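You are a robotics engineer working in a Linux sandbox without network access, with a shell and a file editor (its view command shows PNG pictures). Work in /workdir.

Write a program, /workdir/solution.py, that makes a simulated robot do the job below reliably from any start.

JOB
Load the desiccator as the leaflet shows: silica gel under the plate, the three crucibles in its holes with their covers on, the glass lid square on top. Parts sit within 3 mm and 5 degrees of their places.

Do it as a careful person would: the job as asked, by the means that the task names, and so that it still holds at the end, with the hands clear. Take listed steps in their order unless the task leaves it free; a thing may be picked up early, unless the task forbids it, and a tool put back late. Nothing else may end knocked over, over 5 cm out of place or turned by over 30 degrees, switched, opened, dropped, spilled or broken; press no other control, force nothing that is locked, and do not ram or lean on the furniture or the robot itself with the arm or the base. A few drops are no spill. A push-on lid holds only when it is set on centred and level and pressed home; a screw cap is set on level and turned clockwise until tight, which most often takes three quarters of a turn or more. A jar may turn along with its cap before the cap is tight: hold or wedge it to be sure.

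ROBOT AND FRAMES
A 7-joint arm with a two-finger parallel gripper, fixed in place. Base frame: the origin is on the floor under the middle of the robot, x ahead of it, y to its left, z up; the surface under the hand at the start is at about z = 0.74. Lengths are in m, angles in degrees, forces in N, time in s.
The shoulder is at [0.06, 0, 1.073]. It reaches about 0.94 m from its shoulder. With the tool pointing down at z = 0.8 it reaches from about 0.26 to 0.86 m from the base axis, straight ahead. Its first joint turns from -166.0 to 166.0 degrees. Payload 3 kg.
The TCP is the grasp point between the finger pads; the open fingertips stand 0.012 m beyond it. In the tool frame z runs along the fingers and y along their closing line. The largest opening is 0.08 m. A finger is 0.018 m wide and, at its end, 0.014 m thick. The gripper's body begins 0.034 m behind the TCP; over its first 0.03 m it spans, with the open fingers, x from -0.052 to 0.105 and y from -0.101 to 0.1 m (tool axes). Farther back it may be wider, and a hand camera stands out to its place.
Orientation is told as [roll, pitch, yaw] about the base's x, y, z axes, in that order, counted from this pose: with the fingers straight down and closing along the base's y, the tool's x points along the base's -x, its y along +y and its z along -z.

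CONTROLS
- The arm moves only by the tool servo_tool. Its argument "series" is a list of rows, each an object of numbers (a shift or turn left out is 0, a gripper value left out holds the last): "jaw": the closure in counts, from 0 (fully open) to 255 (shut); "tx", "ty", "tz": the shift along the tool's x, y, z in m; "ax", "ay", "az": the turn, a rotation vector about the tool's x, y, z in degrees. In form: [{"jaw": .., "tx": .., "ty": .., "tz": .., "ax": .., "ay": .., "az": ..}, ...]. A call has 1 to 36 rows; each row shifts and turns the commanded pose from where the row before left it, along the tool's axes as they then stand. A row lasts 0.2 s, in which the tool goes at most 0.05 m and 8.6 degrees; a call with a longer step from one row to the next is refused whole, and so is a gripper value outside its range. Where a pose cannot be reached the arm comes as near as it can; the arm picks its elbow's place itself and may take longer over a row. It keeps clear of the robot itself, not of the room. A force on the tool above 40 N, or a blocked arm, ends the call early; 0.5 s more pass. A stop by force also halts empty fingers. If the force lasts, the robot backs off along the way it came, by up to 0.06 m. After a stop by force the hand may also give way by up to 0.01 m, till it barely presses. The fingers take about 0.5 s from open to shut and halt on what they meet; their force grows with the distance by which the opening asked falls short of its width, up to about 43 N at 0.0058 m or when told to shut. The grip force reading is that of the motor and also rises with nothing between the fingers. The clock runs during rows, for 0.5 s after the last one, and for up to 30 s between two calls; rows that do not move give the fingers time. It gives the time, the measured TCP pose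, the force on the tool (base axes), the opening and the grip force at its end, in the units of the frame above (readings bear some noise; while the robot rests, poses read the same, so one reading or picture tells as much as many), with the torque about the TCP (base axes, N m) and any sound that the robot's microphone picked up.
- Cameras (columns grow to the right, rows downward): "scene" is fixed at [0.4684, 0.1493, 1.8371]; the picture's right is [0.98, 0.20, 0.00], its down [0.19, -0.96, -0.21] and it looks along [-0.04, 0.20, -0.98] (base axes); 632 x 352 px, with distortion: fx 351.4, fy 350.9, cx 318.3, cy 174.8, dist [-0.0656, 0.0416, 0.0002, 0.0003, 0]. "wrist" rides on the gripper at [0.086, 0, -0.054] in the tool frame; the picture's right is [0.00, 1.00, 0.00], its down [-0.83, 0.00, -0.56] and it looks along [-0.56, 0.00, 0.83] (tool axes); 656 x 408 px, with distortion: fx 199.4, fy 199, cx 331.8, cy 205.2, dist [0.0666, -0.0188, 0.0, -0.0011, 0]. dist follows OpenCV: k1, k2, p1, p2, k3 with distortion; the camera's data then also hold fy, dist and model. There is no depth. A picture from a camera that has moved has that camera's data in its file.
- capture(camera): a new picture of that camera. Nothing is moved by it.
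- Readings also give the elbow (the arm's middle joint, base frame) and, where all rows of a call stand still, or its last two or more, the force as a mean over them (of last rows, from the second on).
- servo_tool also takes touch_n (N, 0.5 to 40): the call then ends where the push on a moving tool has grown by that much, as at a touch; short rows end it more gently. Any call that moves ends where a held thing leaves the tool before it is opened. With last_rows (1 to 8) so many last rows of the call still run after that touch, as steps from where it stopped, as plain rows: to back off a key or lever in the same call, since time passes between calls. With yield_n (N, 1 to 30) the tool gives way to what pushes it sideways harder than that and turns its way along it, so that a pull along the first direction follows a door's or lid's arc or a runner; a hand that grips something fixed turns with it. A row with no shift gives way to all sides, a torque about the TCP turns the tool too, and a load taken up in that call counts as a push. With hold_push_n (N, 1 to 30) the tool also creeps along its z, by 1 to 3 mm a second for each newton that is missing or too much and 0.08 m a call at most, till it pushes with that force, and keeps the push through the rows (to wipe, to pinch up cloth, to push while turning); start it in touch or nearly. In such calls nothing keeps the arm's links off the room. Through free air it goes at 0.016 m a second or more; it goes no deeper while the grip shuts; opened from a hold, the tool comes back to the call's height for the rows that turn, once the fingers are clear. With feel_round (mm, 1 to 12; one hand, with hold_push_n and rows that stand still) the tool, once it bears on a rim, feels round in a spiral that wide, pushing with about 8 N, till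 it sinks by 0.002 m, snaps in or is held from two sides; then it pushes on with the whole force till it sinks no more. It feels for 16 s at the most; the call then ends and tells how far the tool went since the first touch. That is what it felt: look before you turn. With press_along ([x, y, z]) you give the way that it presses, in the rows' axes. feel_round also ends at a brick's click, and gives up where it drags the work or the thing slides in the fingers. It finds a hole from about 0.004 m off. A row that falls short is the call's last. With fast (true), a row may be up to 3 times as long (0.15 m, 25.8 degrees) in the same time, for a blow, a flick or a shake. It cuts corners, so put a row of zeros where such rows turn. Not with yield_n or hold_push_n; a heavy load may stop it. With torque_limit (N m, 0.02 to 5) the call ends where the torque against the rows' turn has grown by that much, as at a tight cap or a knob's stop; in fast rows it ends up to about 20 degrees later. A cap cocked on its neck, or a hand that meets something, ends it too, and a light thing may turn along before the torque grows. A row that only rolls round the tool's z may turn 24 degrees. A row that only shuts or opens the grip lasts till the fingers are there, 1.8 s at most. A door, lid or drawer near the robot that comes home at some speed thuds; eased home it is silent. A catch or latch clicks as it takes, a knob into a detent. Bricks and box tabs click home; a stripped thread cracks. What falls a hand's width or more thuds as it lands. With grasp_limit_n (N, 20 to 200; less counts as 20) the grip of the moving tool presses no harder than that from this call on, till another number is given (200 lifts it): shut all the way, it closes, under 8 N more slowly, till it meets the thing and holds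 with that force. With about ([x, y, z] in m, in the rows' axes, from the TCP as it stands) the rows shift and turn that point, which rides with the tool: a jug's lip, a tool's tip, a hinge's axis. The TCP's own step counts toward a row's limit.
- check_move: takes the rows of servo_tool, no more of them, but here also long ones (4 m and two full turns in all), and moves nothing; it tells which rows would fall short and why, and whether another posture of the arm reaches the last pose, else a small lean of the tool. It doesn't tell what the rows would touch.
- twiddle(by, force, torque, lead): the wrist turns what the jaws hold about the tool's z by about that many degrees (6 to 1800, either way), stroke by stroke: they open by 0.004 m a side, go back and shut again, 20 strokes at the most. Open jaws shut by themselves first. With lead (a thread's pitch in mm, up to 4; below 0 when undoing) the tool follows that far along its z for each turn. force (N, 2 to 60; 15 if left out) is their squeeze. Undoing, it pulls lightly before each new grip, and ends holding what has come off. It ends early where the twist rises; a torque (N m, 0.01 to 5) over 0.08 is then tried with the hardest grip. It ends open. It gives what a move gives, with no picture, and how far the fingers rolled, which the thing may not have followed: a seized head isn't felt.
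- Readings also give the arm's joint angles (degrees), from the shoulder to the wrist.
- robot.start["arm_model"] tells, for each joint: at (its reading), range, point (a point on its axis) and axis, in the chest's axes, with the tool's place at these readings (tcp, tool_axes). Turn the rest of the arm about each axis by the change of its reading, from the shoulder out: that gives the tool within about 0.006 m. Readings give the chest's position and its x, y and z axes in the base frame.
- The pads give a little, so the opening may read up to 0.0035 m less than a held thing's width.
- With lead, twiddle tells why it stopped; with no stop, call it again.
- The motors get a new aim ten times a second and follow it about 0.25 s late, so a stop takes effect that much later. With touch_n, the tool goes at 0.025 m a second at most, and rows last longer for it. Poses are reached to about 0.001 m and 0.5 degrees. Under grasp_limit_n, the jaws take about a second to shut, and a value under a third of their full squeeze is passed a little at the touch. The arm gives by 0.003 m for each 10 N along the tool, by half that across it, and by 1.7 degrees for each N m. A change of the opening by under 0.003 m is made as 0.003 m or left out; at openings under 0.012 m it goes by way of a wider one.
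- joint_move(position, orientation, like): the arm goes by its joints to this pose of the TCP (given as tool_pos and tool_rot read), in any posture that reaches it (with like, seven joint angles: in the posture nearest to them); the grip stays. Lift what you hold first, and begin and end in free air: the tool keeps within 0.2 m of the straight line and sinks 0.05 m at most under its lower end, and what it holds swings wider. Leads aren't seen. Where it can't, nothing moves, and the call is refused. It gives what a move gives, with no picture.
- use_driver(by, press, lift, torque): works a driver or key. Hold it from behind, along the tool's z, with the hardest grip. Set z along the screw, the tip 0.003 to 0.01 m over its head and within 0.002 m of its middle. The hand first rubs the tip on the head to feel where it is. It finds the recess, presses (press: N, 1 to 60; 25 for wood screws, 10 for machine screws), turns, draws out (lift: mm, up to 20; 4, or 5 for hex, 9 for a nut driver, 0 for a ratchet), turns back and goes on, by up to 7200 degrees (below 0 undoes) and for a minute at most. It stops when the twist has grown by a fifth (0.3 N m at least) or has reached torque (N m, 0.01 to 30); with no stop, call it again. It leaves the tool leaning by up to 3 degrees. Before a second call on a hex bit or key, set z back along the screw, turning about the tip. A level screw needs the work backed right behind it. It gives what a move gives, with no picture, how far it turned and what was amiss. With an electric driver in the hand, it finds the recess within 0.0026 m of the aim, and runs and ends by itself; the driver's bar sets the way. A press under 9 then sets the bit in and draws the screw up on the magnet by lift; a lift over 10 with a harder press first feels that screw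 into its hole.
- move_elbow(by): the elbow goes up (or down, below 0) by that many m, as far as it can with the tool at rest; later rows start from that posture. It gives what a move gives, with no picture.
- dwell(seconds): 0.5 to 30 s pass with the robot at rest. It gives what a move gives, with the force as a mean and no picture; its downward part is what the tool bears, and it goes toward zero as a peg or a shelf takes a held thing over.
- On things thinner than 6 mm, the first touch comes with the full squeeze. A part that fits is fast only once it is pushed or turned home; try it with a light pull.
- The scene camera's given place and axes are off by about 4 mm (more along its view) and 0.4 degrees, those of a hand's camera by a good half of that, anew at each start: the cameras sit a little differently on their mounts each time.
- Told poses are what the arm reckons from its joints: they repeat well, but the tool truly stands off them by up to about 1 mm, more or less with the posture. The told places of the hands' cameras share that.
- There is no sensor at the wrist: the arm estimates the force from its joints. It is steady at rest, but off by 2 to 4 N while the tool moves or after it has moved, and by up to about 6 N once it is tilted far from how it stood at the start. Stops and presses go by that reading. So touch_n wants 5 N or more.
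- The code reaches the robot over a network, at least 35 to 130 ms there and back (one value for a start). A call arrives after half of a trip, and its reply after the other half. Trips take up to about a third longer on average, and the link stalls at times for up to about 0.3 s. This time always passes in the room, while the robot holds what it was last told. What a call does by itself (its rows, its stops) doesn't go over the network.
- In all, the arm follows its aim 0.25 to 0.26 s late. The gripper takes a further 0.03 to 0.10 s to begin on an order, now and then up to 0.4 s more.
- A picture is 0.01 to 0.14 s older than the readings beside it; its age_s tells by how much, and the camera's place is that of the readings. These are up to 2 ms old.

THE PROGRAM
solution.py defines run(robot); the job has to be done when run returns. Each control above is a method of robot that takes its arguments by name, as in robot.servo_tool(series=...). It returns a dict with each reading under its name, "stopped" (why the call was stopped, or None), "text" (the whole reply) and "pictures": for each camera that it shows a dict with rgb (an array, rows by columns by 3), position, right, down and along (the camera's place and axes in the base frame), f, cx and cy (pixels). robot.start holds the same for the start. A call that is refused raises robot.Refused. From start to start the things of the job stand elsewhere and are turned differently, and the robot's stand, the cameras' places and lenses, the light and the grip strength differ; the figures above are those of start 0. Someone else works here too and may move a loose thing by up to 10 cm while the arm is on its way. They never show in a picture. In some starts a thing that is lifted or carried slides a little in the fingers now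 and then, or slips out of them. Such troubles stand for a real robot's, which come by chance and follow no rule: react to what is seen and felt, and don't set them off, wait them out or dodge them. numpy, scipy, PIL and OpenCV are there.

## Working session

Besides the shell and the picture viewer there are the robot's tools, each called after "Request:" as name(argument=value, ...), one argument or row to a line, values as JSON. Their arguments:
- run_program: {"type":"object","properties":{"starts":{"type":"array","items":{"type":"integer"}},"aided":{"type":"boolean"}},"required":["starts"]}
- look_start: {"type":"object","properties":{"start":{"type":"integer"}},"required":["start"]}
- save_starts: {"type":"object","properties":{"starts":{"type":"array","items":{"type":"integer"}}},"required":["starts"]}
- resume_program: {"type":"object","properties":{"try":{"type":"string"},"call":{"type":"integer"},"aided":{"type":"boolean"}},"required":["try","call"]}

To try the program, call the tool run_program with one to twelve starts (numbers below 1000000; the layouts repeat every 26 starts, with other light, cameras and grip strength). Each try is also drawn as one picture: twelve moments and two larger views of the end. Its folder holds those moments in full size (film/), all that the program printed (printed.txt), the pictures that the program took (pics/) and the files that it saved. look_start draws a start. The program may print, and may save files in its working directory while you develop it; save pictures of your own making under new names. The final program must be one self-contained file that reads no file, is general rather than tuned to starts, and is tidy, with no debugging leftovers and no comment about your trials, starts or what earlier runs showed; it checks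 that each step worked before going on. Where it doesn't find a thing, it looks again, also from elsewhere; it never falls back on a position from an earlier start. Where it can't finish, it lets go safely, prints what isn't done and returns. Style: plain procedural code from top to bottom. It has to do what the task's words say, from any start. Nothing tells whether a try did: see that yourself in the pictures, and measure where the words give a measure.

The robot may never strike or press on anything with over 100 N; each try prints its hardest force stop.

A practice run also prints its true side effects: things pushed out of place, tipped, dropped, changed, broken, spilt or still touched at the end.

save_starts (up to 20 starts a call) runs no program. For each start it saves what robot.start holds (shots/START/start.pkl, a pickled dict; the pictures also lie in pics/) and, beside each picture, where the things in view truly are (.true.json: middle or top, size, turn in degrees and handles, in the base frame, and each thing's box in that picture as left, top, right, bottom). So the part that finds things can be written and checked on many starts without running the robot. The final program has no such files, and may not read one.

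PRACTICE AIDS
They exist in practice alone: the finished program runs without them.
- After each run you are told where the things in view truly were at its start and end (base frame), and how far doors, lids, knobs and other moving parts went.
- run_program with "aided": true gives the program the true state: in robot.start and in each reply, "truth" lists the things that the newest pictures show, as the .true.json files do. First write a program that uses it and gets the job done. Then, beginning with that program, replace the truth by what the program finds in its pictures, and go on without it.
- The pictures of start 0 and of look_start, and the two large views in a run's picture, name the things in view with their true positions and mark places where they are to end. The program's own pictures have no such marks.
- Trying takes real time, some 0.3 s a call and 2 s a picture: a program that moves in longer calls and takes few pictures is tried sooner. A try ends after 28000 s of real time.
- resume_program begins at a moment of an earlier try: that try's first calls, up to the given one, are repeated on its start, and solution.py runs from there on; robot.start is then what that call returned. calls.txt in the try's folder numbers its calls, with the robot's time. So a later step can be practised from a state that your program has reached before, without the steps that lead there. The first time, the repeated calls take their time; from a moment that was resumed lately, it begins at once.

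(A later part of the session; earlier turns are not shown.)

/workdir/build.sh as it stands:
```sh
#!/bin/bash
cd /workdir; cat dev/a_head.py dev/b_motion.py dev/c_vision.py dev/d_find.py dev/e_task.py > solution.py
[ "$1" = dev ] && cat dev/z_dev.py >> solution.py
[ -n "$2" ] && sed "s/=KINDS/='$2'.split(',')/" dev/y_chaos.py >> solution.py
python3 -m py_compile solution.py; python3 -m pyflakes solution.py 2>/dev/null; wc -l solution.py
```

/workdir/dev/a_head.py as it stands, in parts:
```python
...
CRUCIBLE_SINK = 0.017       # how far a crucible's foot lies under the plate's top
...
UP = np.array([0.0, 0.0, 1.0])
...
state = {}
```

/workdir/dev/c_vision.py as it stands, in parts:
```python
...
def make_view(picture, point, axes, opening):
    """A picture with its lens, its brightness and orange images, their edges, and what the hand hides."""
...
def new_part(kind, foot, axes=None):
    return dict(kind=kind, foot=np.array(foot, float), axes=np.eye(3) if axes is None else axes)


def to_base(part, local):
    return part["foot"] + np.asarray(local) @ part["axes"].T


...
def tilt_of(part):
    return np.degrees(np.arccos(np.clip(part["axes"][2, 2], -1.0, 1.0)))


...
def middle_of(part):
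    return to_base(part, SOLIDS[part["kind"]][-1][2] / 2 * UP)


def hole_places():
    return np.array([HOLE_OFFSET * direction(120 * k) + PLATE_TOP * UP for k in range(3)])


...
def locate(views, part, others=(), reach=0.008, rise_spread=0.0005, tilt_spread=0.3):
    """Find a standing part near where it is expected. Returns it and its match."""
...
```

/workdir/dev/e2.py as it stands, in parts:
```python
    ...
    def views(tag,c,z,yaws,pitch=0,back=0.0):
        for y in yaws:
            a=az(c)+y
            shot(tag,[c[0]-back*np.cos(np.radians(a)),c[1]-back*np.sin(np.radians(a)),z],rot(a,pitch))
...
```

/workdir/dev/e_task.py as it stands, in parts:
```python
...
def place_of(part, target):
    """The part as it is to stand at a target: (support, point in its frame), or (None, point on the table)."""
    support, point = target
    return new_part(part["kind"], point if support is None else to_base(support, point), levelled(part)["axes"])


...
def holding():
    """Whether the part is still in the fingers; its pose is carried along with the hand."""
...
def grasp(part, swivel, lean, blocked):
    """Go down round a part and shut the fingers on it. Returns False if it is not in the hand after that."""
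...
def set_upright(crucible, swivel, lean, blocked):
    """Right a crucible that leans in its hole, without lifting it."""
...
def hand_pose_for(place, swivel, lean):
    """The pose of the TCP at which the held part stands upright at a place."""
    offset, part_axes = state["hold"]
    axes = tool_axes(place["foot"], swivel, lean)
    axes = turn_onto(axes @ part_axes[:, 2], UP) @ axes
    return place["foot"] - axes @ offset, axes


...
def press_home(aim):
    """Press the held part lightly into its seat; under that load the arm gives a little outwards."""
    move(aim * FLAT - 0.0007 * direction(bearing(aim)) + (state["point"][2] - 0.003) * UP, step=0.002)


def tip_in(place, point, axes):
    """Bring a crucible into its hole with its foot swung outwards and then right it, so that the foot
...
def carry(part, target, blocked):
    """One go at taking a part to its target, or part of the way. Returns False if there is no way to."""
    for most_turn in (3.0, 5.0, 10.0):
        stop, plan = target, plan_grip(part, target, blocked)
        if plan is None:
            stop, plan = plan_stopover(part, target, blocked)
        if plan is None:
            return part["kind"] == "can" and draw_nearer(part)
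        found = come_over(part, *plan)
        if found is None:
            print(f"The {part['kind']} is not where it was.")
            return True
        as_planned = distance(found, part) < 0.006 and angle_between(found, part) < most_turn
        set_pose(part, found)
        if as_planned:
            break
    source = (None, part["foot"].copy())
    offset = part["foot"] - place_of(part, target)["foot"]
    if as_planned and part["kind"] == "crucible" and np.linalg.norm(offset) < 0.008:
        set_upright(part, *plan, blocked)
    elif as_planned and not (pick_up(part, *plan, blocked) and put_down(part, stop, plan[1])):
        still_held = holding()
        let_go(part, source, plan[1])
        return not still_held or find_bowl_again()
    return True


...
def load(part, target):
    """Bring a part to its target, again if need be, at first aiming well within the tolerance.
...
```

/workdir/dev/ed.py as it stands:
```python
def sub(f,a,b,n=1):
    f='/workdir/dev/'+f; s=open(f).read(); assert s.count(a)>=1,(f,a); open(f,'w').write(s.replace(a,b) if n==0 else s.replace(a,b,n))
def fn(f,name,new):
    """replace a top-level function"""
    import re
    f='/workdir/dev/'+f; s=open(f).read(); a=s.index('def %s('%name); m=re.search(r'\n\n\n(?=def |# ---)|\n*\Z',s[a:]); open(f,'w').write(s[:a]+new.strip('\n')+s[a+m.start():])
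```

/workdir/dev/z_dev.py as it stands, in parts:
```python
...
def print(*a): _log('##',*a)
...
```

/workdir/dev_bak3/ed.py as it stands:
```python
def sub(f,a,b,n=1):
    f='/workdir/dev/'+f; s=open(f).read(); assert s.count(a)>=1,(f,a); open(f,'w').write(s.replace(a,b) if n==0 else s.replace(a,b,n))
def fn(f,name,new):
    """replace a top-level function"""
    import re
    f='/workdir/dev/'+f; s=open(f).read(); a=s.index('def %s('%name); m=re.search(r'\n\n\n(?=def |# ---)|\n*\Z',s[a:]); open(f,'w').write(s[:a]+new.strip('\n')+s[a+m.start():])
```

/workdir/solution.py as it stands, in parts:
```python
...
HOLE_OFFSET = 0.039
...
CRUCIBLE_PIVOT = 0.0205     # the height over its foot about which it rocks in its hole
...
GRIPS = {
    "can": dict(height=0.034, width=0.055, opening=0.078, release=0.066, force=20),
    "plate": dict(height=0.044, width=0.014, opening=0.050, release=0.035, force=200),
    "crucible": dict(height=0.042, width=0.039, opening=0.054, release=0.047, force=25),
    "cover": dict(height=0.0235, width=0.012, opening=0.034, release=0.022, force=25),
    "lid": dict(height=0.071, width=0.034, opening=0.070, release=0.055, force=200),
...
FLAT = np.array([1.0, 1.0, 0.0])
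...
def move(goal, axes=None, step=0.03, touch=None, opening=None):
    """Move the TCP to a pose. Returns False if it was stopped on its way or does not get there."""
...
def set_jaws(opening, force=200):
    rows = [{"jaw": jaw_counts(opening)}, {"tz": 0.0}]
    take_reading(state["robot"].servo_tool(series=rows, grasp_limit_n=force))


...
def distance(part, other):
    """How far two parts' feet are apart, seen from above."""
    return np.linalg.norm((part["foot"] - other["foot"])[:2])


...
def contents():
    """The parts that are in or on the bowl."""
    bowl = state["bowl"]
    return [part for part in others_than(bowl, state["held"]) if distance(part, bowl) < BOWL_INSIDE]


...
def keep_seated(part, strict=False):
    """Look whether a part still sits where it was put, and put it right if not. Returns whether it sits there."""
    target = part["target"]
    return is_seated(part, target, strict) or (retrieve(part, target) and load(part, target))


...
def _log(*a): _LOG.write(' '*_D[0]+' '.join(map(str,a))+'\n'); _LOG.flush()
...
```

```bash
cd /workdir; ./build.sh; cat runs/042_start133/pics/120_wrist.json; cat > dev/t_133.py <<'E'
exec(open('/workdir/dev/lib.py').read()); exec(open('/workdir/dev/e_task.py').read())
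import json
D=load('runs/043_start133'); state['mount_error']=D[-1]['cal']; print(D[-1]['cal'])
o=D[20]; A=o['A']; m0=A.T@(o['point']-o['pic']['position']); m1=A.T@o['axes']
def V(n,w=0.047):
    f='runs/042_start133/pics/%03d_wrist.'%n; j=json.load(open(f+'json')); j['rgb']=cv2.imread(f+'png')[...,::-1].copy()
    A=np.array([j['right'],j['down'],j['along']]).T
    return make_view(j,j['position']+A@m0,A@m1,w)
P=[p for p in D[-1]['parts'] if p['kind'] in('bowl','plate')]
bowl=[p for p in P if p['kind']=='bowl'][0]; plate=[p for p in P if p['kind']=='plate'][0]
for grp in [(96,),(120,123,126),(128,130,134),(144,147,149,153),(163,167,169,172),(182,186,188),(190,192,195),(206,210,212,215)]:
    vs=[V(n) for n in grp]
    pl,s=locate(vs,plate,P,0.004,0.002,2.0)
    print(grp,'plate',(pl['foot']*1000).round(1),'%.1f'%tilt_of(pl),'%.2f'%s)
    if len(grp)==1: continue
    h=min((to_base(pl,x-CRUCIBLE_SINK*UP) for x in hole_places()),key=lambda x:np.linalg.norm(x[:2]-[.652,.365]))
    c=new_part('crucible',h)
    for sub in (vs[:1],vs[:2],vs):
        f,s=locate(sub,c,[bowl,pl],0.006,0.002,6.0); f0,s0=locate(sub,c,[bowl,pl],0.006,0.002,0.1)
        print('   n',len(sub),'mid',((middle_of(f)-middle_of(c))*1000).round(1),'tilt %.1f'%tilt_of(f),f['axes'][:2,2].round(3),'%.2f'%s,'| level',((middle_of(f0)-middle_of(c))*1000).round(1),'%.2f'%s0)
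E
python3 dev/t_133.py; ls runs/042_start133/pics/*png | sed -n 58,80p | xargs -n1 basename | tr '\n' ' '
```

```text
1651 solution.py
{"position": [0.7199, 0.4053, 0.945], "right": [0.5232, -0.8522, 0.0004], "down": [-0.7445, -0.4568, 0.4869], "along": [-0.4147, -0.2551, -0.8735], "f": 199.4, "cx": 331.8, "cy": 205.2, "fy": 199.0, "dist": [0.0666, -0.0188, 0.0, -0.0011, 0], "model": "radial", "age_s": 0.052}195_wrist.png 198_wrist.png 206_wrist.png 210_wrist.png 212_wrist.png 215_wrist.png 217_wrist.png 225_wrist.png 228_wrist.png 230_wrist.png 233_wrist.png 236_wrist.png 243_wrist.png 247_wrist.png 250_wrist.png 255_wrist.png 257_wrist.png 266_wrist.png 270_wrist.png 272_wrist.png 278_wrist.png 280_wrist.png 288_wrist.png Traceback (most recent call last):
  File "/workdir/dev/t_133.py", line 3, in <module>
    D=load('runs/043_start133'); state['mount_error']=D[-1]['cal']; print(D[-1]['cal'])
TypeError: load() missing 1 required positional argument: 'target'
```

```bash
cd /workdir; sed -i "1s/.*/exec(open('\/workdir\/dev\/lib.py').read())/" dev/t_133.py; sed -i 's/(206,210,212,215)\]/(206,210,212,215),(225,228,230),(243,247)]/' dev/t_133.py; python3 dev/t_133.py
```

```text
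[-0.00076037 -0.00050376  0.00202281  0.00202205  0.00124606 -0.00085861]
(96,) plate [619.5 345.9 785.2] 0.4 0.97
(120, 123, 126) plate [617.5 344.8 785.7] 0.1 0.79
   n 1 mid [-0.   0.   1.2] tilt 5.6 [0.086 0.049] 0.88 | level [ 1.4  0.7 -1.1] 0.75
   n 2 mid [0.2 0.3 1.2] tilt 4.7 [0.072 0.039] 0.87 | level [2.1 1.3 0.4] 0.72
   n 3 mid [0.2 0.3 1.1] tilt 4.6 [0.071 0.036] 0.82 | level [2.  1.2 0.2] 0.70
(128, 130, 134) plate [617.5 344.9 785.5] 0.1 0.78
   n 1 mid [-0.2  0.1  1.5] tilt 4.5 [0.07  0.034] 0.91 | level [ 2.4  1.5 -0.6] 0.78
   n 2 mid [0.1 0.4 1. ] tilt 4.3 [0.07  0.023] 0.92 | level [1.6 0.9 0.5] 0.78
   n 3 mid [0.2 0.3 1.2] tilt 4.3 [0.07  0.027] 0.91 | level [1.6 0.8 0.8] 0.76
(144, 147, 149, 153) plate [618.1 345.1 785.9] 0.1 0.78
   n 1 mid [-0.3 -0.2  1.1] tilt 8.2 [0.124 0.071] 0.86 | level [ 3.6  1.9 -0.6] 0.44
   n 2 mid [-0.1 -0.1  0.5] tilt 8.1 [0.126 0.064] 0.90 | level [ 2.4  1.5 -1.3] 0.53
   n 4 mid [-0.1 -0.1  0.6] tilt 8.2 [0.126 0.067] 0.85 | level [ 2.5  1.6 -1.6] 0.52
(163, 167, 169, 172) plate [617.9 344.8 785.8] 0.1 0.78
   n 1 mid [0.8 0.4 1.6] tilt 8.1 [0.122 0.069] 0.87 | level [3.3 1.8 0.2] 0.68
   n 2 mid [0.3 0.2 0.6] tilt 7.9 [0.12  0.069] 0.83 | level [3.5 2.  0.5] 0.55
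   n 4 mid [0.1 0.1 0.5] tilt 8.1 [0.124 0.068] 0.83 | level [ 3.4  1.8 -0.8] 0.49
(182, 186, 188) plate [617.6 344.7 785.7] 0.2 0.79
   n 1 mid [ 0.1 -0.   1.4] tilt 5.2 [0.08  0.042] 0.88 | level [ 1.2  0.4 -1.1] 0.75
   n 2 mid [0.2 0.1 1.4] tilt 4.5 [0.07  0.037] 0.88 | level [2.  1.1 0.5] 0.73
   n 3 mid [0.1 0.2 1.3] tilt 4.3 [0.068 0.033] 0.84 | level [1.9 1.1 0.4] 0.71
(190, 192, 195) plate [617.5 344.8 785.7] 0.1 0.78
   n 1 mid [-0.   0.1  1.8] tilt 4.2 [0.067 0.029] 0.93 | level [ 2.7  1.4 -0.6] 0.82
   n 2 mid [0.2 0.1 1.5] tilt 4.1 [0.068 0.024] 0.94 | level [1.4 0.6 1.2] 0.83
   n 3 mid [0.1 0.2 1.3] tilt 4.2 [0.069 0.025] 0.94 | level [1.5 0.7 0.9] 0.79
(206, 210, 212, 215) plate [617.5 345.2 785.6] 0.1 0.80
   n 1 mid [-0.6 -0.2  1.3] tilt 8.0 [0.123 0.065] 0.91 | level [-0.8 -0.2  1.9] 0.49
   n 2 mid [-0.1  0.1  0.5] tilt 7.6 [0.121 0.053] 0.91 | level [ 2.3  1.2 -1.2] 0.57
   n 4 mid [-0.1  0.   0.5] tilt 7.6 [0.119 0.057] 0.87 | level [ 2.   1.1 -1.4] 0.51
(225, 228, 230) plate [617.2 344.9 785.7] 0.1 0.81
   n 1 mid [-0.2 -0.2  0.7] tilt 7.4 [0.108 0.07 ] 0.88 | level [ 2.3  1.4 -0.5] 0.39
   n 2 mid [-0.1 -0.1  0.6] tilt 7.4 [0.111 0.064] 0.90 | level [ 2.   1.3 -1.1] 0.56
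   n 3 mid [-0.1 -0.1  0.5] tilt 7.3 [0.109 0.064] 0.86 | level [ 2.   1.3 -1.2] 0.52
(243, 247) plate [617.1 345.3 785.5] 0.2 0.43
   n 1 mid [-0.2 -0.1  0.4] tilt 0.8 [-0.011 -0.008] 0.90 | level [-0.7 -0.4  0.9] 0.90
   n 2 mid [-0.2 -0.1  0.4] tilt 0.8 [-0.011 -0.008] 0.45 | level [-0.7 -0.4  0.9] 0.45
   n 2 mid [-0.2 -0.1  0.4] tilt 0.8 [-0.011 -0.008] 0.45 | level [-0.7 -0.4  0.9] 0.45
```

```bash
cd /workdir; cat dev/w_resume.py res.sh dev/x_seat.py; grep -h "set_upright" runs/03[58]*/log.txt | grep -c '>' ; for f in runs/03[0-8]*/log.txt; do n=$(grep -c '> set_upright' $f); [ $n -gt 1 ] && echo $f $n; done
```

```text
# ---- practice only: go on from the end of an earlier try
def take_stock():
    D=_pk.load(open('/workdir/runs/RUN/views.pkl','rb')); state.update(mount_error=D[-1]['cal'],parts=D[-1]['parts'])
    for p in state['parts']: state[p['kind']]=p
    state['first_places']=np.array([p['foot'] for p in [o for o in D if len(o['parts'])==10][0]['parts']])
    state['robot'].start['pictures']['scene']=state['robot'].r.capture(camera='scene')['pictures']['scene']; survey(0.0)
_l0,_la0=load,load_any
def load(p,t): return distance(p,place_of(p,t))<0.004 and p['kind'] in('can','plate') or _l0(p,t)
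def load_any(kind,t):
    for p in state['parts']:
        if p['kind']==kind and np.linalg.norm(p['foot']-place_of(p,t)['foot'])<0.007:
            p['target']=t
            return p if kind!='cover' or _l0(p,t) else None
    return _la0(kind,t)
#!/bin/bash
cd /workdir; ./build.sh dev >/dev/null; sed "s/RUN/$1/" dev/w_resume.py >> solution.py; tail -1 runs/$1/calls.txt
import pickle
def restore(robot,run,pic):
    o=pickle.load(open('/workdir/runs/%s/views.pkl'%run,'rb'))[pic]
    state.update(robot=robot, shoulder=np.array([0.06, 0.0, 1.073]), mount_error=o['cal'], mounts=[], parts=o['parts'], held=None)
    for p in state['parts']: state[p['kind']]=p
    take_reading(robot.start)
def run(robot):
    restore(robot,'016_start23',42)
    def tr(p):
        x=min([x for x in robot.capture(camera='wrist')['truth'] if x['name']=='crucible'],key=lambda x:np.linalg.norm(np.array(x['centre'])-p)); return np.array(x['centre']),x['tilt']
    rng=np.random.default_rng(1); plate=state['plate']
    hole=min((to_base(plate,h) for h in hole_places()),key=lambda h:np.linalg.norm(h[:2]-[.538,.288]))-UP*CRUCIBLE_SINK
    home=np.array([.776,.153,.744]); c=home+UP*.02
    for name,h,touch,extra in VAR:
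        out=[]
        for k in range(6):
            p=c*FLAT+UP*(.744+h)+np.array([.0005,0,0])+rng.normal(0,.0004,3)*FLAT; A=tool_axes(p)
            travel(p+UP*.02,A,.89,0.054); move(p,A,.01); set_jaws(0,25); rise(p[2]+.03,.015)
            q=hole+UP*h+rng.normal(0,.0005,3)*FLAT; B=tool_axes(q,75)
            travel(q+UP*.02,B,.895); _,t0=tr(q)
            move(q-UP*.003,B,.003,touch=touch); z=state['point'][2]-q[2]
            if extra: move(state['point']-UP*extra,step=.002)
            f=state['reply']['force'][2]; z2=state['point'][2]-q[2]
            set_jaws(.047); rise(q[2]+.03); c1,t1=tr(q)
            out.append('%d>%d(%.1f,%.1f,%.0fN)'%(t0,t1,z*1000,z2*1000,f))
            move(c1*FLAT+UP*q[2],B,.01); set_jaws(0,25); rise(q[2]+.03,.015); p=home+UP*h
            travel(p+UP*.005,A,.895); move(p-UP*.002,A,.003,touch=6); set_jaws(.054); rise(p[2]+.03); c,t=tr(p)
            if t>10: print('fell',c,t,out); return
        print(name,' '.join(out))
VAR=[('A',.042,6,0),('B',.042,6,.003),('C',.038,6,.003)]
2
runs/030_start7/log.txt 5
runs/031_start10/log.txt 13
runs/031_start7/log.txt 11
runs/036_start23/log.txt 2
```

```bash
cd /workdir; grep -n "pic \|> load\|< load" runs/043_start133/log.txt | sed -n 18,45p | cut -c1-150; cat > dev/x_133.py <<'E'

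def take_stock():
    D=_pk.load(open('/workdir/runs/043_start133/views.pkl','rb'))
    o=[o for o in D if len(o['parts'])==10 and sum(p['kind']=='crucible' and distance(p,o['parts'][1])<0.07 for p in o['parts'])==1][-1]
    state.update(mount_error=D[-1]['cal'],parts=o['parts'])
    for p in state['parts']: state[p['kind']]=p
    state['first_places']=np.array([p['foot'] for p in [o for o in D if len(o['parts'])==10][0]['parts']])
    state['plate']['foot'][:2]=[.6195,.3459]
def load_all():
    plate=state['plate']; c=[p for p in contents() if p['kind']=='crucible'][0]
    h=min(hole_places(),key=lambda h:np.linalg.norm(to_base(plate,h)-c['foot']))
    c['target']=(plate,h-CRUCIBLE_SINK*UP)
    return None if keep_seated(c,True) else 'no'
_look=look
def look():
    v=_look(); _log('TRUE',*['%s %s t%s'%(x['name'].split()[-1],np.round(np.array(x['centre'])*1000,1).tolist(),x['tilt']) for x in _T[0] if np.linalg.norm(np.subtract(x['centre'],[.62,.345,.78]))<0.07]); return v
E
./build.sh dev; cat dev/x_133.py >> solution.py
```

```text
71: pic 17 call 44
77: pic 18 call 46
82:> load <can [858.5, 27.9, 744.1] 0 err[-1, 0, 0] t0> (<bowl [619.2, 345.3, 740.0] 0 err[-1, 0, 0] t0> [0.0, 0.0, 0.006])
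85:  pic 19 call 49
90:  pic 20 call 51
94:  pic 21 call 56
99:   pic 22 call 58
106:  pic 23 call 62
113:< load True t=103
114:> load <plate [336.2, 457.7, 744.0] 0 err[-1, 0, 0] t0> (<bowl [618.9, 345.0, 740.0] 0 err[-1, 0, 0] t0> [0.0, 0.0, 0.046])
117:  pic 24 call 65
123:  pic 25 call 67
127:  pic 26 call 72
132:   pic 27 call 74
140:  pic 28 call 78
148:< load True t=127
149:> load <crucible [862.3, 137.5, 743.2] 0 err[-1, 1, -1] t0> (<plate [618.9, 345.8, 786.0] 0 err[-1, 0, 0] t0> [0.039, 0.0, -0.012])
152:  pic 29 call 81
157:  pic 30 call 83
161:  pic 31 call 88
167:   pic 32 call 90
178:  pic 33 call 98
185:< load True t=158
186:> load <crucible [760.0, 239.2, 743.8] 0 err[-1, 0, 0] t0> (<plate [618.5, 345.4, 785.6] 0 err[0, 0, 0] t0> [-0.0195, 0.0338, -0.012])
189:  pic 34 call 102
194:  pic 35 call 104
198:  pic 36 call 109
204:   pic 37 call 111
1723 solution.py
```

Request:
resume_program(
  try="042_start133",
  call=120,
  aided=true,
)

```text
start 133: the program ran to its end; ended at 314 s after 88 calls; force stops 0; side effects: none; picture: runs/044_start133/film.png
truly, at the start (base frame, m): desiccator bowl middle [0.62, 0.345, 0.783], turned -47.0 degrees; silica gel can middle [0.859, 0.028, 0.759], turned 44.0 degrees; porcelain plate middle [0.337, 0.458, 0.77], turned -34.0 degrees; crucible middle [0.761, 0.239, 0.764], turned -45.0 degrees; crucible cover middle [0.69, 0.085, 0.753], turned 139.0 degrees; crucible middle [0.812, 0.188, 0.764], turned -45.0 degrees; crucible cover middle [0.752, 0.129, 0.755], turned -45.0 degrees; crucible middle [0.863, 0.137, 0.764], turned -45.0 degrees; crucible cover middle [0.805, 0.076, 0.755], turned -45.0 degrees; desiccator lid middle [0.494, 0.572, 0.783], turned -54.0 degrees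; desiccator tray middle [0.423, 0.52, 0.745], turned -54.0 degrees
truly, at the end (base frame, m): desiccator bowl middle [0.62, 0.345, 0.783], turned -47.0 degrees; silica gel can middle [0.618, 0.345, 0.761], turned 74.0 degrees; porcelain plate middle [0.618, 0.344, 0.812], turned -62.0 degrees; crucible middle [0.761, 0.239, 0.764], turned -45.0 degrees; crucible cover middle [0.69, 0.085, 0.753], turned 139.0 degrees; crucible middle [0.812, 0.188, 0.764], turned -45.0 degrees; crucible cover middle [0.752, 0.129, 0.755], turned -45.0 degrees; crucible middle [0.653, 0.362, 0.794], turned -25.0 degrees; crucible cover middle [0.805, 0.076, 0.755], turned -45.0 degrees; desiccator lid middle [0.494, 0.572, 0.783], turned -54.0 degrees; desiccator tray middle [0.423, 0.52, 0.745], turned -54.0 degrees
cru 176.4/0 cru 248.0/0 cru 37.1/0 cov 269.3/7 cov 253.1/0 cov 326.5/0 lid 259.6/0 pla 2.2/0 can 2.0/0
cpu 10 pics 26 set_upright:5 ['The desiccator is loaded.']
```

```bash
cd /workdir; grep -E "TRUE|set_upright|press_home|move|##|plan_grip" runs/044_start133/log.txt | sed -E 's/bowl \[[^]]*\] t0 //; s/^ +//' | awk '$0!=p{print} {p=$0}' | cut -c1-190
```

```text
TRUE can [621.0, 346.0, 761.0] t0 plate [619.0, 345.0, 812.0] t0 crucible [653.0, 363.0, 795.0] t8
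## The crucible does not sit right.
TRUE can [621.0, 346.0, 761.0] t0 plate [619.0, 345.0, 812.0] t0 crucible [653.0, 363.0, 795.0] t8
plan_grip (180 -5)
TRUE can [621.0, 346.0, 761.0] t0 plate [619.0, 345.0, 812.0] t0 crucible [653.0, 363.0, 795.0] t8
> set_upright <crucible [650.4, 362.6, 775.1] 8 err[0, 1, 0] t8> 180 -5 ()
TRUE can [621.0, 346.0, 761.0] t0 plate [619.0, 345.0, 812.0] t0 crucible [653.0, 363.0, 795.0] t8
move [0.6531, 0.3641, 0.8134] at [0.6547, 0.3646, 0.8179] stopped in row 3: the force on the tool changed by as much a [2.0, -0.7, 1.4] 0.0382
move [0.6525, 0.3637, 0.8149] at [0.6536, 0.3641, 0.8179] None [3.9, 0.5, 4.8] 0.0382
press_home [0.6531, 0.3641, 0.8174] [0.6536, 0.3641, 0.8179] [3.9, 0.5, 4.8]
< set_upright None t=211
move [0.6536, 0.3641, 0.8871] at [0.6528, 0.3636, 0.8842] None [1.2, 0.5, 0.4] 0.0472
TRUE can [620.0, 346.0, 761.0] t0 plate [618.0, 344.0, 812.0] t0 crucible [653.0, 363.0, 795.0] t6
## The crucible does not sit right.
TRUE can [620.0, 346.0, 761.0] t0 plate [618.0, 344.0, 812.0] t0 crucible [653.0, 363.0, 795.0] t6
plan_grip (0 0)
TRUE can [620.0, 346.0, 761.0] t0 plate [618.0, 344.0, 812.0] t0 crucible [653.0, 363.0, 795.0] t6
> set_upright <crucible [649.5, 361.3, 775.9] 6 err[-2, 0, 1] t6> 0 0 ()
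TRUE can [620.0, 346.0, 761.0] t0 plate [618.0, 344.0, 812.0] t0 crucible [653.0, 363.0, 795.0] t6
move [0.6515, 0.3629, 0.8139] at [0.6528, 0.3636, 0.8179] stopped in row 3: the force on the tool changed by as much a [1.3, -0.1, 2.1] 0.0382
move [0.6509, 0.3626, 0.8149] at [0.6524, 0.3632, 0.8178] None [2.7, 0.2, 6.3] 0.0382
press_home [0.6515, 0.3629, 0.8179] [0.6524, 0.3632, 0.8178] [2.7, 0.2, 6.3]
< set_upright None t=234
move [0.6524, 0.3632, 0.8871] at [0.6504, 0.3627, 0.8843] None [1.2, 0.7, 0.4] 0.0472
TRUE can [620.0, 346.0, 761.0] t0 plate [618.0, 345.0, 812.0] t0 crucible [652.0, 363.0, 795.0] t8
## The crucible does not sit right.
TRUE can [620.0, 346.0, 761.0] t0 plate [618.0, 345.0, 812.0] t0 crucible [652.0, 363.0, 795.0] t8
plan_grip (180 -5)
TRUE can [620.0, 346.0, 761.0] t0 plate [618.0, 345.0, 812.0] t0 crucible [652.0, 363.0, 795.0] t8
> set_upright <crucible [650.2, 362.3, 775.2] 8 err[1, 1, 0] t8> 180 -5 ()
TRUE can [620.0, 346.0, 761.0] t0 plate [618.0, 345.0, 812.0] t0 crucible [652.0, 363.0, 795.0] t8
move [0.6523, 0.3635, 0.8135] at [0.6528, 0.3645, 0.8182] stopped in row 3: the force on the tool changed by as much a [0.8, 0.8, 2.1] 0.0382
move [0.6517, 0.3631, 0.8152] at [0.6526, 0.3643, 0.8181] None [1.8, 2.2, 6.0] 0.0382
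press_home [0.6523, 0.3635, 0.8175] [0.6526, 0.3643, 0.8181] [1.8, 2.2, 6.0]
< set_upright None t=261
move [0.6526, 0.3644, 0.8871] at [0.6527, 0.3639, 0.8838] None [-0.7, 0.8, 1.0] 0.0472
TRUE can [619.0, 345.0, 761.0] t0 plate [618.0, 345.0, 812.0] t0 crucible [652.0, 363.0, 795.0] t8
## The crucible does not sit right.
TRUE can [619.0, 345.0, 761.0] t0 plate [618.0, 345.0, 812.0] t0 crucible [652.0, 363.0, 795.0] t8
plan_grip (0 0)
TRUE can [619.0, 345.0, 761.0] t0 plate [618.0, 345.0, 812.0] t0 crucible [652.0, 363.0, 795.0] t8
> set_upright <crucible [648.1, 361.7, 775.5] 8 err[-1, 0, 0] t8> 0 0 ()
TRUE can [619.0, 345.0, 761.0] t0 plate [618.0, 345.0, 812.0] t0 crucible [652.0, 363.0, 795.0] t8
move [0.651, 0.3634, 0.8135] at [0.6522, 0.3629, 0.8179] stopped in row 3: the force on the tool changed by as much a [2.9, 1.9, 1.6] 0.0382
move [0.6504, 0.363, 0.8149] at [0.6521, 0.3629, 0.8178] None [4.0, 1.8, 5.5] 0.0382
press_home [0.651, 0.3634, 0.8175] [0.6521, 0.3629, 0.8178] [4.0, 1.8, 5.5]
< set_upright None t=284
TRUE can [619.0, 345.0, 761.0] t0 plate [618.0, 344.0, 812.0] t0 crucible [653.0, 362.0, 795.0] t8
## The crucible does not sit right.
TRUE can [619.0, 345.0, 761.0] t0 plate [618.0, 344.0, 812.0] t0 crucible [653.0, 362.0, 795.0] t8
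plan_grip (0 0)
TRUE can [619.0, 345.0, 761.0] t0 plate [618.0, 344.0, 812.0] t0 crucible [653.0, 362.0, 795.0] t8
> set_upright <crucible [648.6, 359.9, 776.1] 9 err[-2, 0, 1] t8> 0 0 ()
TRUE can [619.0, 345.0, 761.0] t0 plate [618.0, 344.0, 812.0] t0 crucible [653.0, 362.0, 795.0] t8
move [0.6512, 0.3618, 0.8148] at [0.6514, 0.3615, 0.8177] stopped in row 3: the force on the tool changed by as much a [1.8, 0.0, 1.3] 0.0382
move [0.6506, 0.3614, 0.8147] at [0.6514, 0.3615, 0.8176] None [1.1, -1.7, 6.0] 0.0382
press_home [0.6512, 0.3618, 0.8188] [0.6514, 0.3615, 0.8176] [1.1, -1.7, 6.0]
< set_upright None t=306
move [0.6514, 0.3614, 0.8871] at [0.6508, 0.3611, 0.8838] None [1.8, 1.0, 0.8] 0.0472
TRUE can [618.0, 345.0, 761.0] t0 plate [618.0, 344.0, 812.0] t0 crucible [653.0, 362.0, 794.0] t0
## The crucible sits within 2.3 mm of its place.
## The desiccator is loaded.
```

```bash
cd /workdir; sed -n 149,185p runs/043_start133/log.txt | cut -c1-160; cp dev/e_task.py /tmp/e_before.py; python3 - <<'E'
exec(open('/workdir/dev/ed.py').read())
fn('e_task.py','set_upright','''def set_upright(crucible, swivel, lean, blocked):
    """Right a crucible that leans in its hole. Its foot may rest on the can, so it is tipped in anew,
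    and the plate is drawn back towards the bowl's middle with it."""
    pivot = to_base(crucible, CRUCIBLE_PIVOT * UP)
    if grasp(crucible, swivel, lean, blocked):
        upright = new_part("crucible", pivot - CRUCIBLE_PIVOT * UP)
        outward = (pivot - state["bowl"]["foot"]) * FLAT
        upright["foot"] += outward * max(0.0, HOLE_OFFSET / np.linalg.norm(outward) - 1.0)
        upright["foot"][2] = place_of(crucible, crucible["target"])["foot"][2]
        point, axes = hand_pose_for(upright, swivel, lean)
        tip_in(upright, point, axes)
        move(point - 0.004 * UP, axes, step=0.003, touch=6.0)
        press_home(point)
        holding()
    state["held"] = None
    set_jaws(GRIPS["crucible"]["release"])
''')
E
./build.sh dev; cat dev/x_133.py >> solution.py; cat > dev/sl.sh <<'E'
grep -E "TRUE|> set_upright|^ *move|##" runs/$1/log.txt | sed -E 's/bowl \[[^]]*\] t0 //; s/^ +//; s/stopped in row.*as much a/touch/' | awk '$0!=p{print} {p=$0}' | cut -c1-150
E
chmod +x dev/sl.sh
```

```text
> load <crucible [862.3, 137.5, 743.2] 0 err[-1, 1, -1] t0> (<plate [618.9, 345.8, 786.0] 0 err[-1, 0, 0] t0> [0.039, 0.0, -0.012])
 plan_grip (180 -5)
 > come_over <crucible [862.3, 137.5, 743.2] 0 err[-1, 1, -1] t0> 180 -5
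  pic 29 call 81
  locate (<crucible [862.6, 137.2, 744.2] 0 err[0, 0, 0] t0> 0.9348)
  locate (<crucible [862.4, 137.1, 744.1] 0 err[-1, 0, 0] t0> 0.9338)
 < come_over <crucible [862.6, 137.2, 744.2] 0 err[0, 0, 0] t0> t=134
 > pick_up <crucible [862.6, 137.2, 744.2] 0 err[0, 0, 0] t0> 180 -5 ()
  pic 30 call 83
  locate (<crucible [862.5, 137.3, 744.1] 0 err[0, 0, 0] t0> 0.9376)
 < pick_up True t=140
 > put_down <crucible [862.4, 137.1, 774.1] 0 err[-1, 0, 30] t0> (<plate [618.9, 345.8, 786.0] 0 err[-1, 0, 0] t0> [0.039, 0.0, -0.012]) -5
  pic 31 call 88
  held_pose (<crucible [654.8, 363.3, 854.6] 3 err[2, 2, 2] t2> 0.445)
  watch_hold <crucible [653.4, 362.8, 854.5] 3 err[1, 1, 1] t2> [-0.0027, 0.0015, 0.0418] 0.0382 22.2
  locate (<bowl [619.5, 345.7, 740.0] 0 err[0, 1, 0] t0> 0.8952)
  locate (<plate [618.5, 345.5, 785.6] 0 err[-1, 0, 0] t0> 0.9323)
  > lower <crucible [653.4, 362.8, 854.5] 3 err[1, 1, 1] t2> (<plate [618.5, 345.5, 785.6] 0 err[-1, 0, 0] t0> [0.039, 0.0, -0.012]) 180 -5
   pic 32 call 90
   locate (<bowl [619.5, 345.6, 740.1] 0 err[0, 1, 0] t0> 0.9387)
   held_pose (<crucible [653.6, 363.7, 797.6] 1 err[1, 1, 1] t1> 0.6763)
   watch_hold <crucible [653.4, 363.9, 798.3] 1 err[0, 1, 1] t1> [-0.0027, 0.0015, 0.0418] 0.0382 22.4
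   move [0.6525, 0.364, 0.8125] at [0.6522, 0.3643, 0.817] stopped in row 3: the force on the tool changed by as much a [2.9, 0.4, 1.7] 0.0382
   move [0.6519, 0.3636, 0.814] at [0.6522, 0.3643, 0.817] None [0.7, -0.9, 6.4] 0.0382
   press_home [0.6525, 0.364, 0.8155] [0.6522, 0.3643, 0.817] [0.7, -0.9, 6.4]
  < lower True t=155
 < put_down True t=156
 > is_seated <crucible [652.5, 364.5, 773.9] 0 err[-1, 2, -23] t1> (<plate [618.5, 345.5, 785.6] 0 err[-1, 0, 0] t0> [0.039, 0.0, -0.012])
  move [0.6521, 0.3643, 0.8871] at [0.6523, 0.3632, 0.884] None [0.1, -0.2, 1.0] 0.0472
  pic 33 call 98
  locate (<bowl [619.4, 345.7, 740.0] 0 err[-1, 1, 0] t0> 0.8882)
  locate (<crucible [650.9, 363.6, 773.6] 0 err[-1, 0, 0] t2> 0.8511)
  locate (<crucible [652.2, 364.0, 774.0] 2 err[0, 0, 0] t2> 0.868)
  locate (<crucible [650.9, 363.6, 773.6] 0 err[-1, 0, 0] t2> 0.8546)
  ## The crucible sits within 1.9 mm of its place.
 < is_seated True t=158
< load True t=158
1727 solution.py
```

Request:
resume_program(
  try="042_start133",
  call=120,
  aided=true,
)

```text
start 133: the program ran to its end; ended at 223 s after 22 calls; force stops 0; side effects: none; picture: runs/045_start133/film.png
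truly, at the start (base frame, m): desiccator bowl middle [0.62, 0.345, 0.783], turned -47.0 degrees; silica gel can middle [0.859, 0.028, 0.759], turned 44.0 degrees; porcelain plate middle [0.337, 0.458, 0.77], turned -34.0 degrees; crucible middle [0.761, 0.239, 0.764], turned -45.0 degrees; crucible cover middle [0.69, 0.085, 0.753], turned 139.0 degrees; crucible middle [0.812, 0.188, 0.764], turned -45.0 degrees; crucible cover middle [0.752, 0.129, 0.755], turned -45.0 degrees; crucible middle [0.863, 0.137, 0.764], turned -45.0 degrees; crucible cover middle [0.805, 0.076, 0.755], turned -45.0 degrees; desiccator lid middle [0.494, 0.572, 0.783], turned -54.0 degrees; desiccator tray middle [0.423, 0.52, 0.745], turned -54.0 degrees
truly, at the end (base frame, m): desiccator bowl middle [0.62, 0.345, 0.783], turned -47.0 degrees; silica gel can middle [0.618, 0.344, 0.761], turned 73.0 degrees; porcelain plate middle [0.618, 0.345, 0.812], turned -62.0 degrees; crucible middle [0.761, 0.239, 0.764], turned -45.0 degrees; crucible cover middle [0.69, 0.085, 0.753], turned 139.0 degrees; crucible middle [0.812, 0.188, 0.764], turned -45.0 degrees; crucible cover middle [0.752, 0.129, 0.755], turned -45.0 degrees; crucible middle [0.653, 0.363, 0.794], turned -25.0 degrees; crucible cover middle [0.805, 0.076, 0.755], turned -45.0 degrees; desiccator lid middle [0.494, 0.572, 0.783], turned -54.0 degrees; desiccator tray middle [0.423, 0.52, 0.745], turned -54.0 degrees
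cru 176.4/0 cru 248.0/0 cru 37.6/0 cov 269.3/7 cov 253.1/0 cov 326.5/0 lid 259.6/0 pla 2.0/0 can 1.4/0
cpu 2 pics 6 set_upright:1 ['The desiccator is loaded.']
```

```bash
cd /workdir; dev/sl.sh 045_start133
```

```text
TRUE can [621.0, 346.0, 761.0] t0 plate [619.0, 345.0, 812.0] t0 crucible [653.0, 363.0, 795.0] t8
## The crucible does not sit right.
TRUE can [621.0, 346.0, 761.0] t0 plate [619.0, 345.0, 812.0] t0 crucible [653.0, 363.0, 795.0] t8
TRUE plate [619.0, 345.0, 812.0] t0 crucible [653.0, 363.0, 795.0] t8
> set_upright <crucible [650.5, 362.7, 775.2] 8 err[0, 1, 0] t8> 180 -5 ()
TRUE plate [619.0, 345.0, 812.0] t0 crucible [653.0, 363.0, 795.0] t8
move [0.6535, 0.3644, 0.8118] at [0.6537, 0.3644, 0.8163] touch [0.8, -0.1, 1.5] 0.0382
move [0.6529, 0.364, 0.8133] at [0.6537, 0.3644, 0.8163] None [-0.7, -1.1, 5.7] 0.0382
move [0.6537, 0.3643, 0.8871] at [0.6527, 0.3641, 0.8834] None [0.8, -0.2, 0.3] 0.0472
TRUE plate [618.0, 345.0, 812.0] t0 crucible [653.0, 363.0, 794.0] t0
## The crucible sits within 1.9 mm of its place.
## The desiccator is loaded.
```

```bash
cd /workdir; python3 - <<'E'
exec(open('/workdir/dev/ed.py').read())
fn('e_task.py','set_upright','''def set_upright(crucible, target, swivel, lean, blocked):
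    """Right a crucible that leans in its hole. Its foot may rest on the can, so it is tipped in anew,
    and no nearer to the bowl's middle than its hole is when the plate is centred."""
    middle = state["bowl"]["foot"] * FLAT + place_of(crucible, target)["foot"] * UP
    outward = (to_base(crucible, CRUCIBLE_PIVOT * UP) - middle) * FLAT
    upright = new_part("crucible", middle + outward * max(1.0, HOLE_OFFSET / np.linalg.norm(outward)))
    if grasp(crucible, swivel, lean, blocked):
        point, axes = hand_pose_for(upright, swivel, lean)
        tip_in(upright, point, axes)
        move(point - 0.004 * UP, axes, step=0.003, touch=6.0)
        press_home(point)
        holding()
    state["held"] = None
    set_jaws(GRIPS["crucible"]["release"])
''')
sub('e_task.py','set_upright(part, *plan, blocked)','set_upright(part, target, *plan, blocked)')
E
./build.sh dev; cat dev/x_133.py >> solution.py
```

```text
1725 solution.py
```

Request:
resume_program(
  try="042_start133",
  call=144,
  aided=true,
)

```text
start 133: the program ran to its end; ended at 267 s after 23 calls; force stops 0; side effects: none; picture: runs/046_start133/film.png
truly, at the start (base frame, m): desiccator bowl middle [0.62, 0.345, 0.783], turned -47.0 degrees; silica gel can middle [0.859, 0.028, 0.759], turned 44.0 degrees; porcelain plate middle [0.337, 0.458, 0.77], turned -34.0 degrees; crucible middle [0.761, 0.239, 0.764], turned -45.0 degrees; crucible cover middle [0.69, 0.085, 0.753], turned 139.0 degrees; crucible middle [0.812, 0.188, 0.764], turned -45.0 degrees; crucible cover middle [0.752, 0.129, 0.755], turned -45.0 degrees; crucible middle [0.863, 0.137, 0.764], turned -45.0 degrees; crucible cover middle [0.805, 0.076, 0.755], turned -45.0 degrees; desiccator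 lid middle [0.494, 0.572, 0.783], turned -54.0 degrees; desiccator tray middle [0.423, 0.52, 0.745], turned -54.0 degrees
truly, at the end (base frame, m): desiccator bowl middle [0.62, 0.345, 0.783], turned -47.0 degrees; silica gel can middle [0.618, 0.345, 0.761], turned 74.0 degrees; porcelain plate middle [0.619, 0.344, 0.812], turned -62.0 degrees; crucible middle [0.761, 0.239, 0.764], turned -45.0 degrees; crucible cover middle [0.69, 0.085, 0.753], turned 139.0 degrees; crucible middle [0.812, 0.188, 0.764], turned -45.0 degrees; crucible cover middle [0.752, 0.129, 0.755], turned -45.0 degrees; crucible middle [0.653, 0.363, 0.794], turned -24.0 degrees; crucible cover middle [0.805, 0.076, 0.755], turned -45.0 degrees; desiccator lid middle [0.494, 0.572, 0.783], turned -54.0 degrees; desiccator tray middle [0.423, 0.52, 0.745], turned -54.0 degrees
cru 176.4/0 cru 248.0/0 cru 37.6/0 cov 269.3/7 cov 253.1/0 cov 326.5/0 lid 259.6/0 pla 1.4/0 can 1.0/0
cpu 2 pics 6 set_upright:1 ['The desiccator is loaded.']
```

Request:
resume_program(
  try="042_start133",
  call=128,
  aided=true,
)

```text
start 133: the program ran to its end; ended at 243 s after 23 calls; force stops 0; side effects: none; picture: runs/047_start133/film.png
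truly, at the start (base frame, m): desiccator bowl middle [0.62, 0.345, 0.783], turned -47.0 degrees; silica gel can middle [0.859, 0.028, 0.759], turned 44.0 degrees; porcelain plate middle [0.337, 0.458, 0.77], turned -34.0 degrees; crucible middle [0.761, 0.239, 0.764], turned -45.0 degrees; crucible cover middle [0.69, 0.085, 0.753], turned 139.0 degrees; crucible middle [0.812, 0.188, 0.764], turned -45.0 degrees; crucible cover middle [0.752, 0.129, 0.755], turned -45.0 degrees; crucible middle [0.863, 0.137, 0.764], turned -45.0 degrees; crucible cover middle [0.805, 0.076, 0.755], turned -45.0 degrees; desiccator lid middle [0.494, 0.572, 0.783], turned -54.0 degrees; desiccator tray middle [0.423, 0.52, 0.745], turned -54.0 degrees
truly, at the end (base frame, m): desiccator bowl middle [0.62, 0.345, 0.783], turned -47.0 degrees; silica gel can middle [0.618, 0.345, 0.761], turned 74.0 degrees; porcelain plate middle [0.618, 0.344, 0.812], turned -62.0 degrees; crucible middle [0.761, 0.239, 0.764], turned -45.0 degrees; crucible cover middle [0.69, 0.085, 0.753], turned 139.0 degrees; crucible middle [0.812, 0.188, 0.764], turned -45.0 degrees; crucible cover middle [0.752, 0.129, 0.755], turned -45.0 degrees; crucible middle [0.653, 0.363, 0.794], turned -25.0 degrees; crucible cover middle [0.805, 0.076, 0.755], turned -45.0 degrees; desiccator lid middle [0.494, 0.572, 0.783], turned -54.0 degrees; desiccator tray middle [0.423, 0.52, 0.745], turned -54.0 degrees
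cru 176.4/0 cru 248.0/0 cru 37.6/1 cov 269.3/7 cov 253.1/0 cov 326.5/0 lid 259.6/0 pla 2.2/0 can 1.4/0
cpu 2 pics 6 set_upright:1 ['The desiccator is loaded.']
```

```bash
cd /workdir; dev/sl.sh 046_start133; echo; dev/sl.sh 047_start133
```

```text
TRUE plate [619.0, 345.0, 812.0] t0 crucible [653.0, 363.0, 795.0] t8
TRUE can [620.0, 346.0, 761.0] t0 plate [619.0, 345.0, 812.0] t0 crucible [653.0, 363.0, 795.0] t8
## The crucible does not sit right.
TRUE can [620.0, 346.0, 761.0] t0 plate [619.0, 345.0, 812.0] t0 crucible [653.0, 363.0, 795.0] t8
TRUE plate [619.0, 345.0, 812.0] t0 crucible [653.0, 363.0, 795.0] t8
> set_upright <crucible [650.6, 362.3, 775.3] 8 err[0, 1, 0] t8> (<plate [618.9, 345.5, 785.6] 0 err[0, 1, 0] t0> [0.039, 0.0, -0.012]) 180 -5 ()
TRUE plate [619.0, 345.0, 812.0] t0 crucible [653.0, 363.0, 795.0] t8
move [0.6529, 0.3635, 0.8115] at [0.653, 0.3631, 0.8163] touch [-0.6, 1.0, 2.3] 0.0382
move [0.6523, 0.3631, 0.8133] at [0.653, 0.3631, 0.8163] None [-1.9, 0.0, 6.6] 0.0382
move [0.653, 0.3631, 0.8871] at [0.6526, 0.3635, 0.8834] None [1.5, 0.2, 0.6] 0.0472
TRUE plate [619.0, 344.0, 812.0] t0 crucible [653.0, 363.0, 794.0] t0
## The crucible sits within 2.1 mm of its place.
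## The desiccator is loaded.

TRUE plate [619.0, 345.0, 812.0] t0 crucible [653.0, 363.0, 795.0] t8
TRUE can [621.0, 346.0, 761.0] t0 plate [619.0, 345.0, 812.0] t0 crucible [653.0, 363.0, 795.0] t8
## The crucible does not sit right.
TRUE can [621.0, 346.0, 761.0] t0 plate [619.0, 345.0, 812.0] t0 crucible [653.0, 363.0, 795.0] t8
TRUE plate [619.0, 345.0, 812.0] t0 crucible [653.0, 363.0, 795.0] t8
> set_upright <crucible [650.6, 362.6, 775.2] 8 err[0, 1, 0] t8> (<plate [619.1, 345.4, 785.6] 0 err[0, 0, 0] t0> [0.039, 0.0, -0.012]) 180 -5 ()
TRUE plate [619.0, 345.0, 812.0] t0 crucible [653.0, 363.0, 795.0] t8
move [0.653, 0.3638, 0.8109] at [0.6528, 0.3634, 0.8156] touch [0.5, -1.1, 2.2] 0.0382
move [0.6528, 0.3633, 0.8871] at [0.6527, 0.3639, 0.8841] None [0.6, 0.3, 0.2] 0.0472
TRUE plate [618.0, 344.0, 812.0] t0 crucible [653.0, 363.0, 794.0] t1
## The crucible sits within 2.4 mm of its place.
## The desiccator is loaded.
```

```bash
cd /workdir; ./build.sh dev
```

```text
1725 solution.py
```

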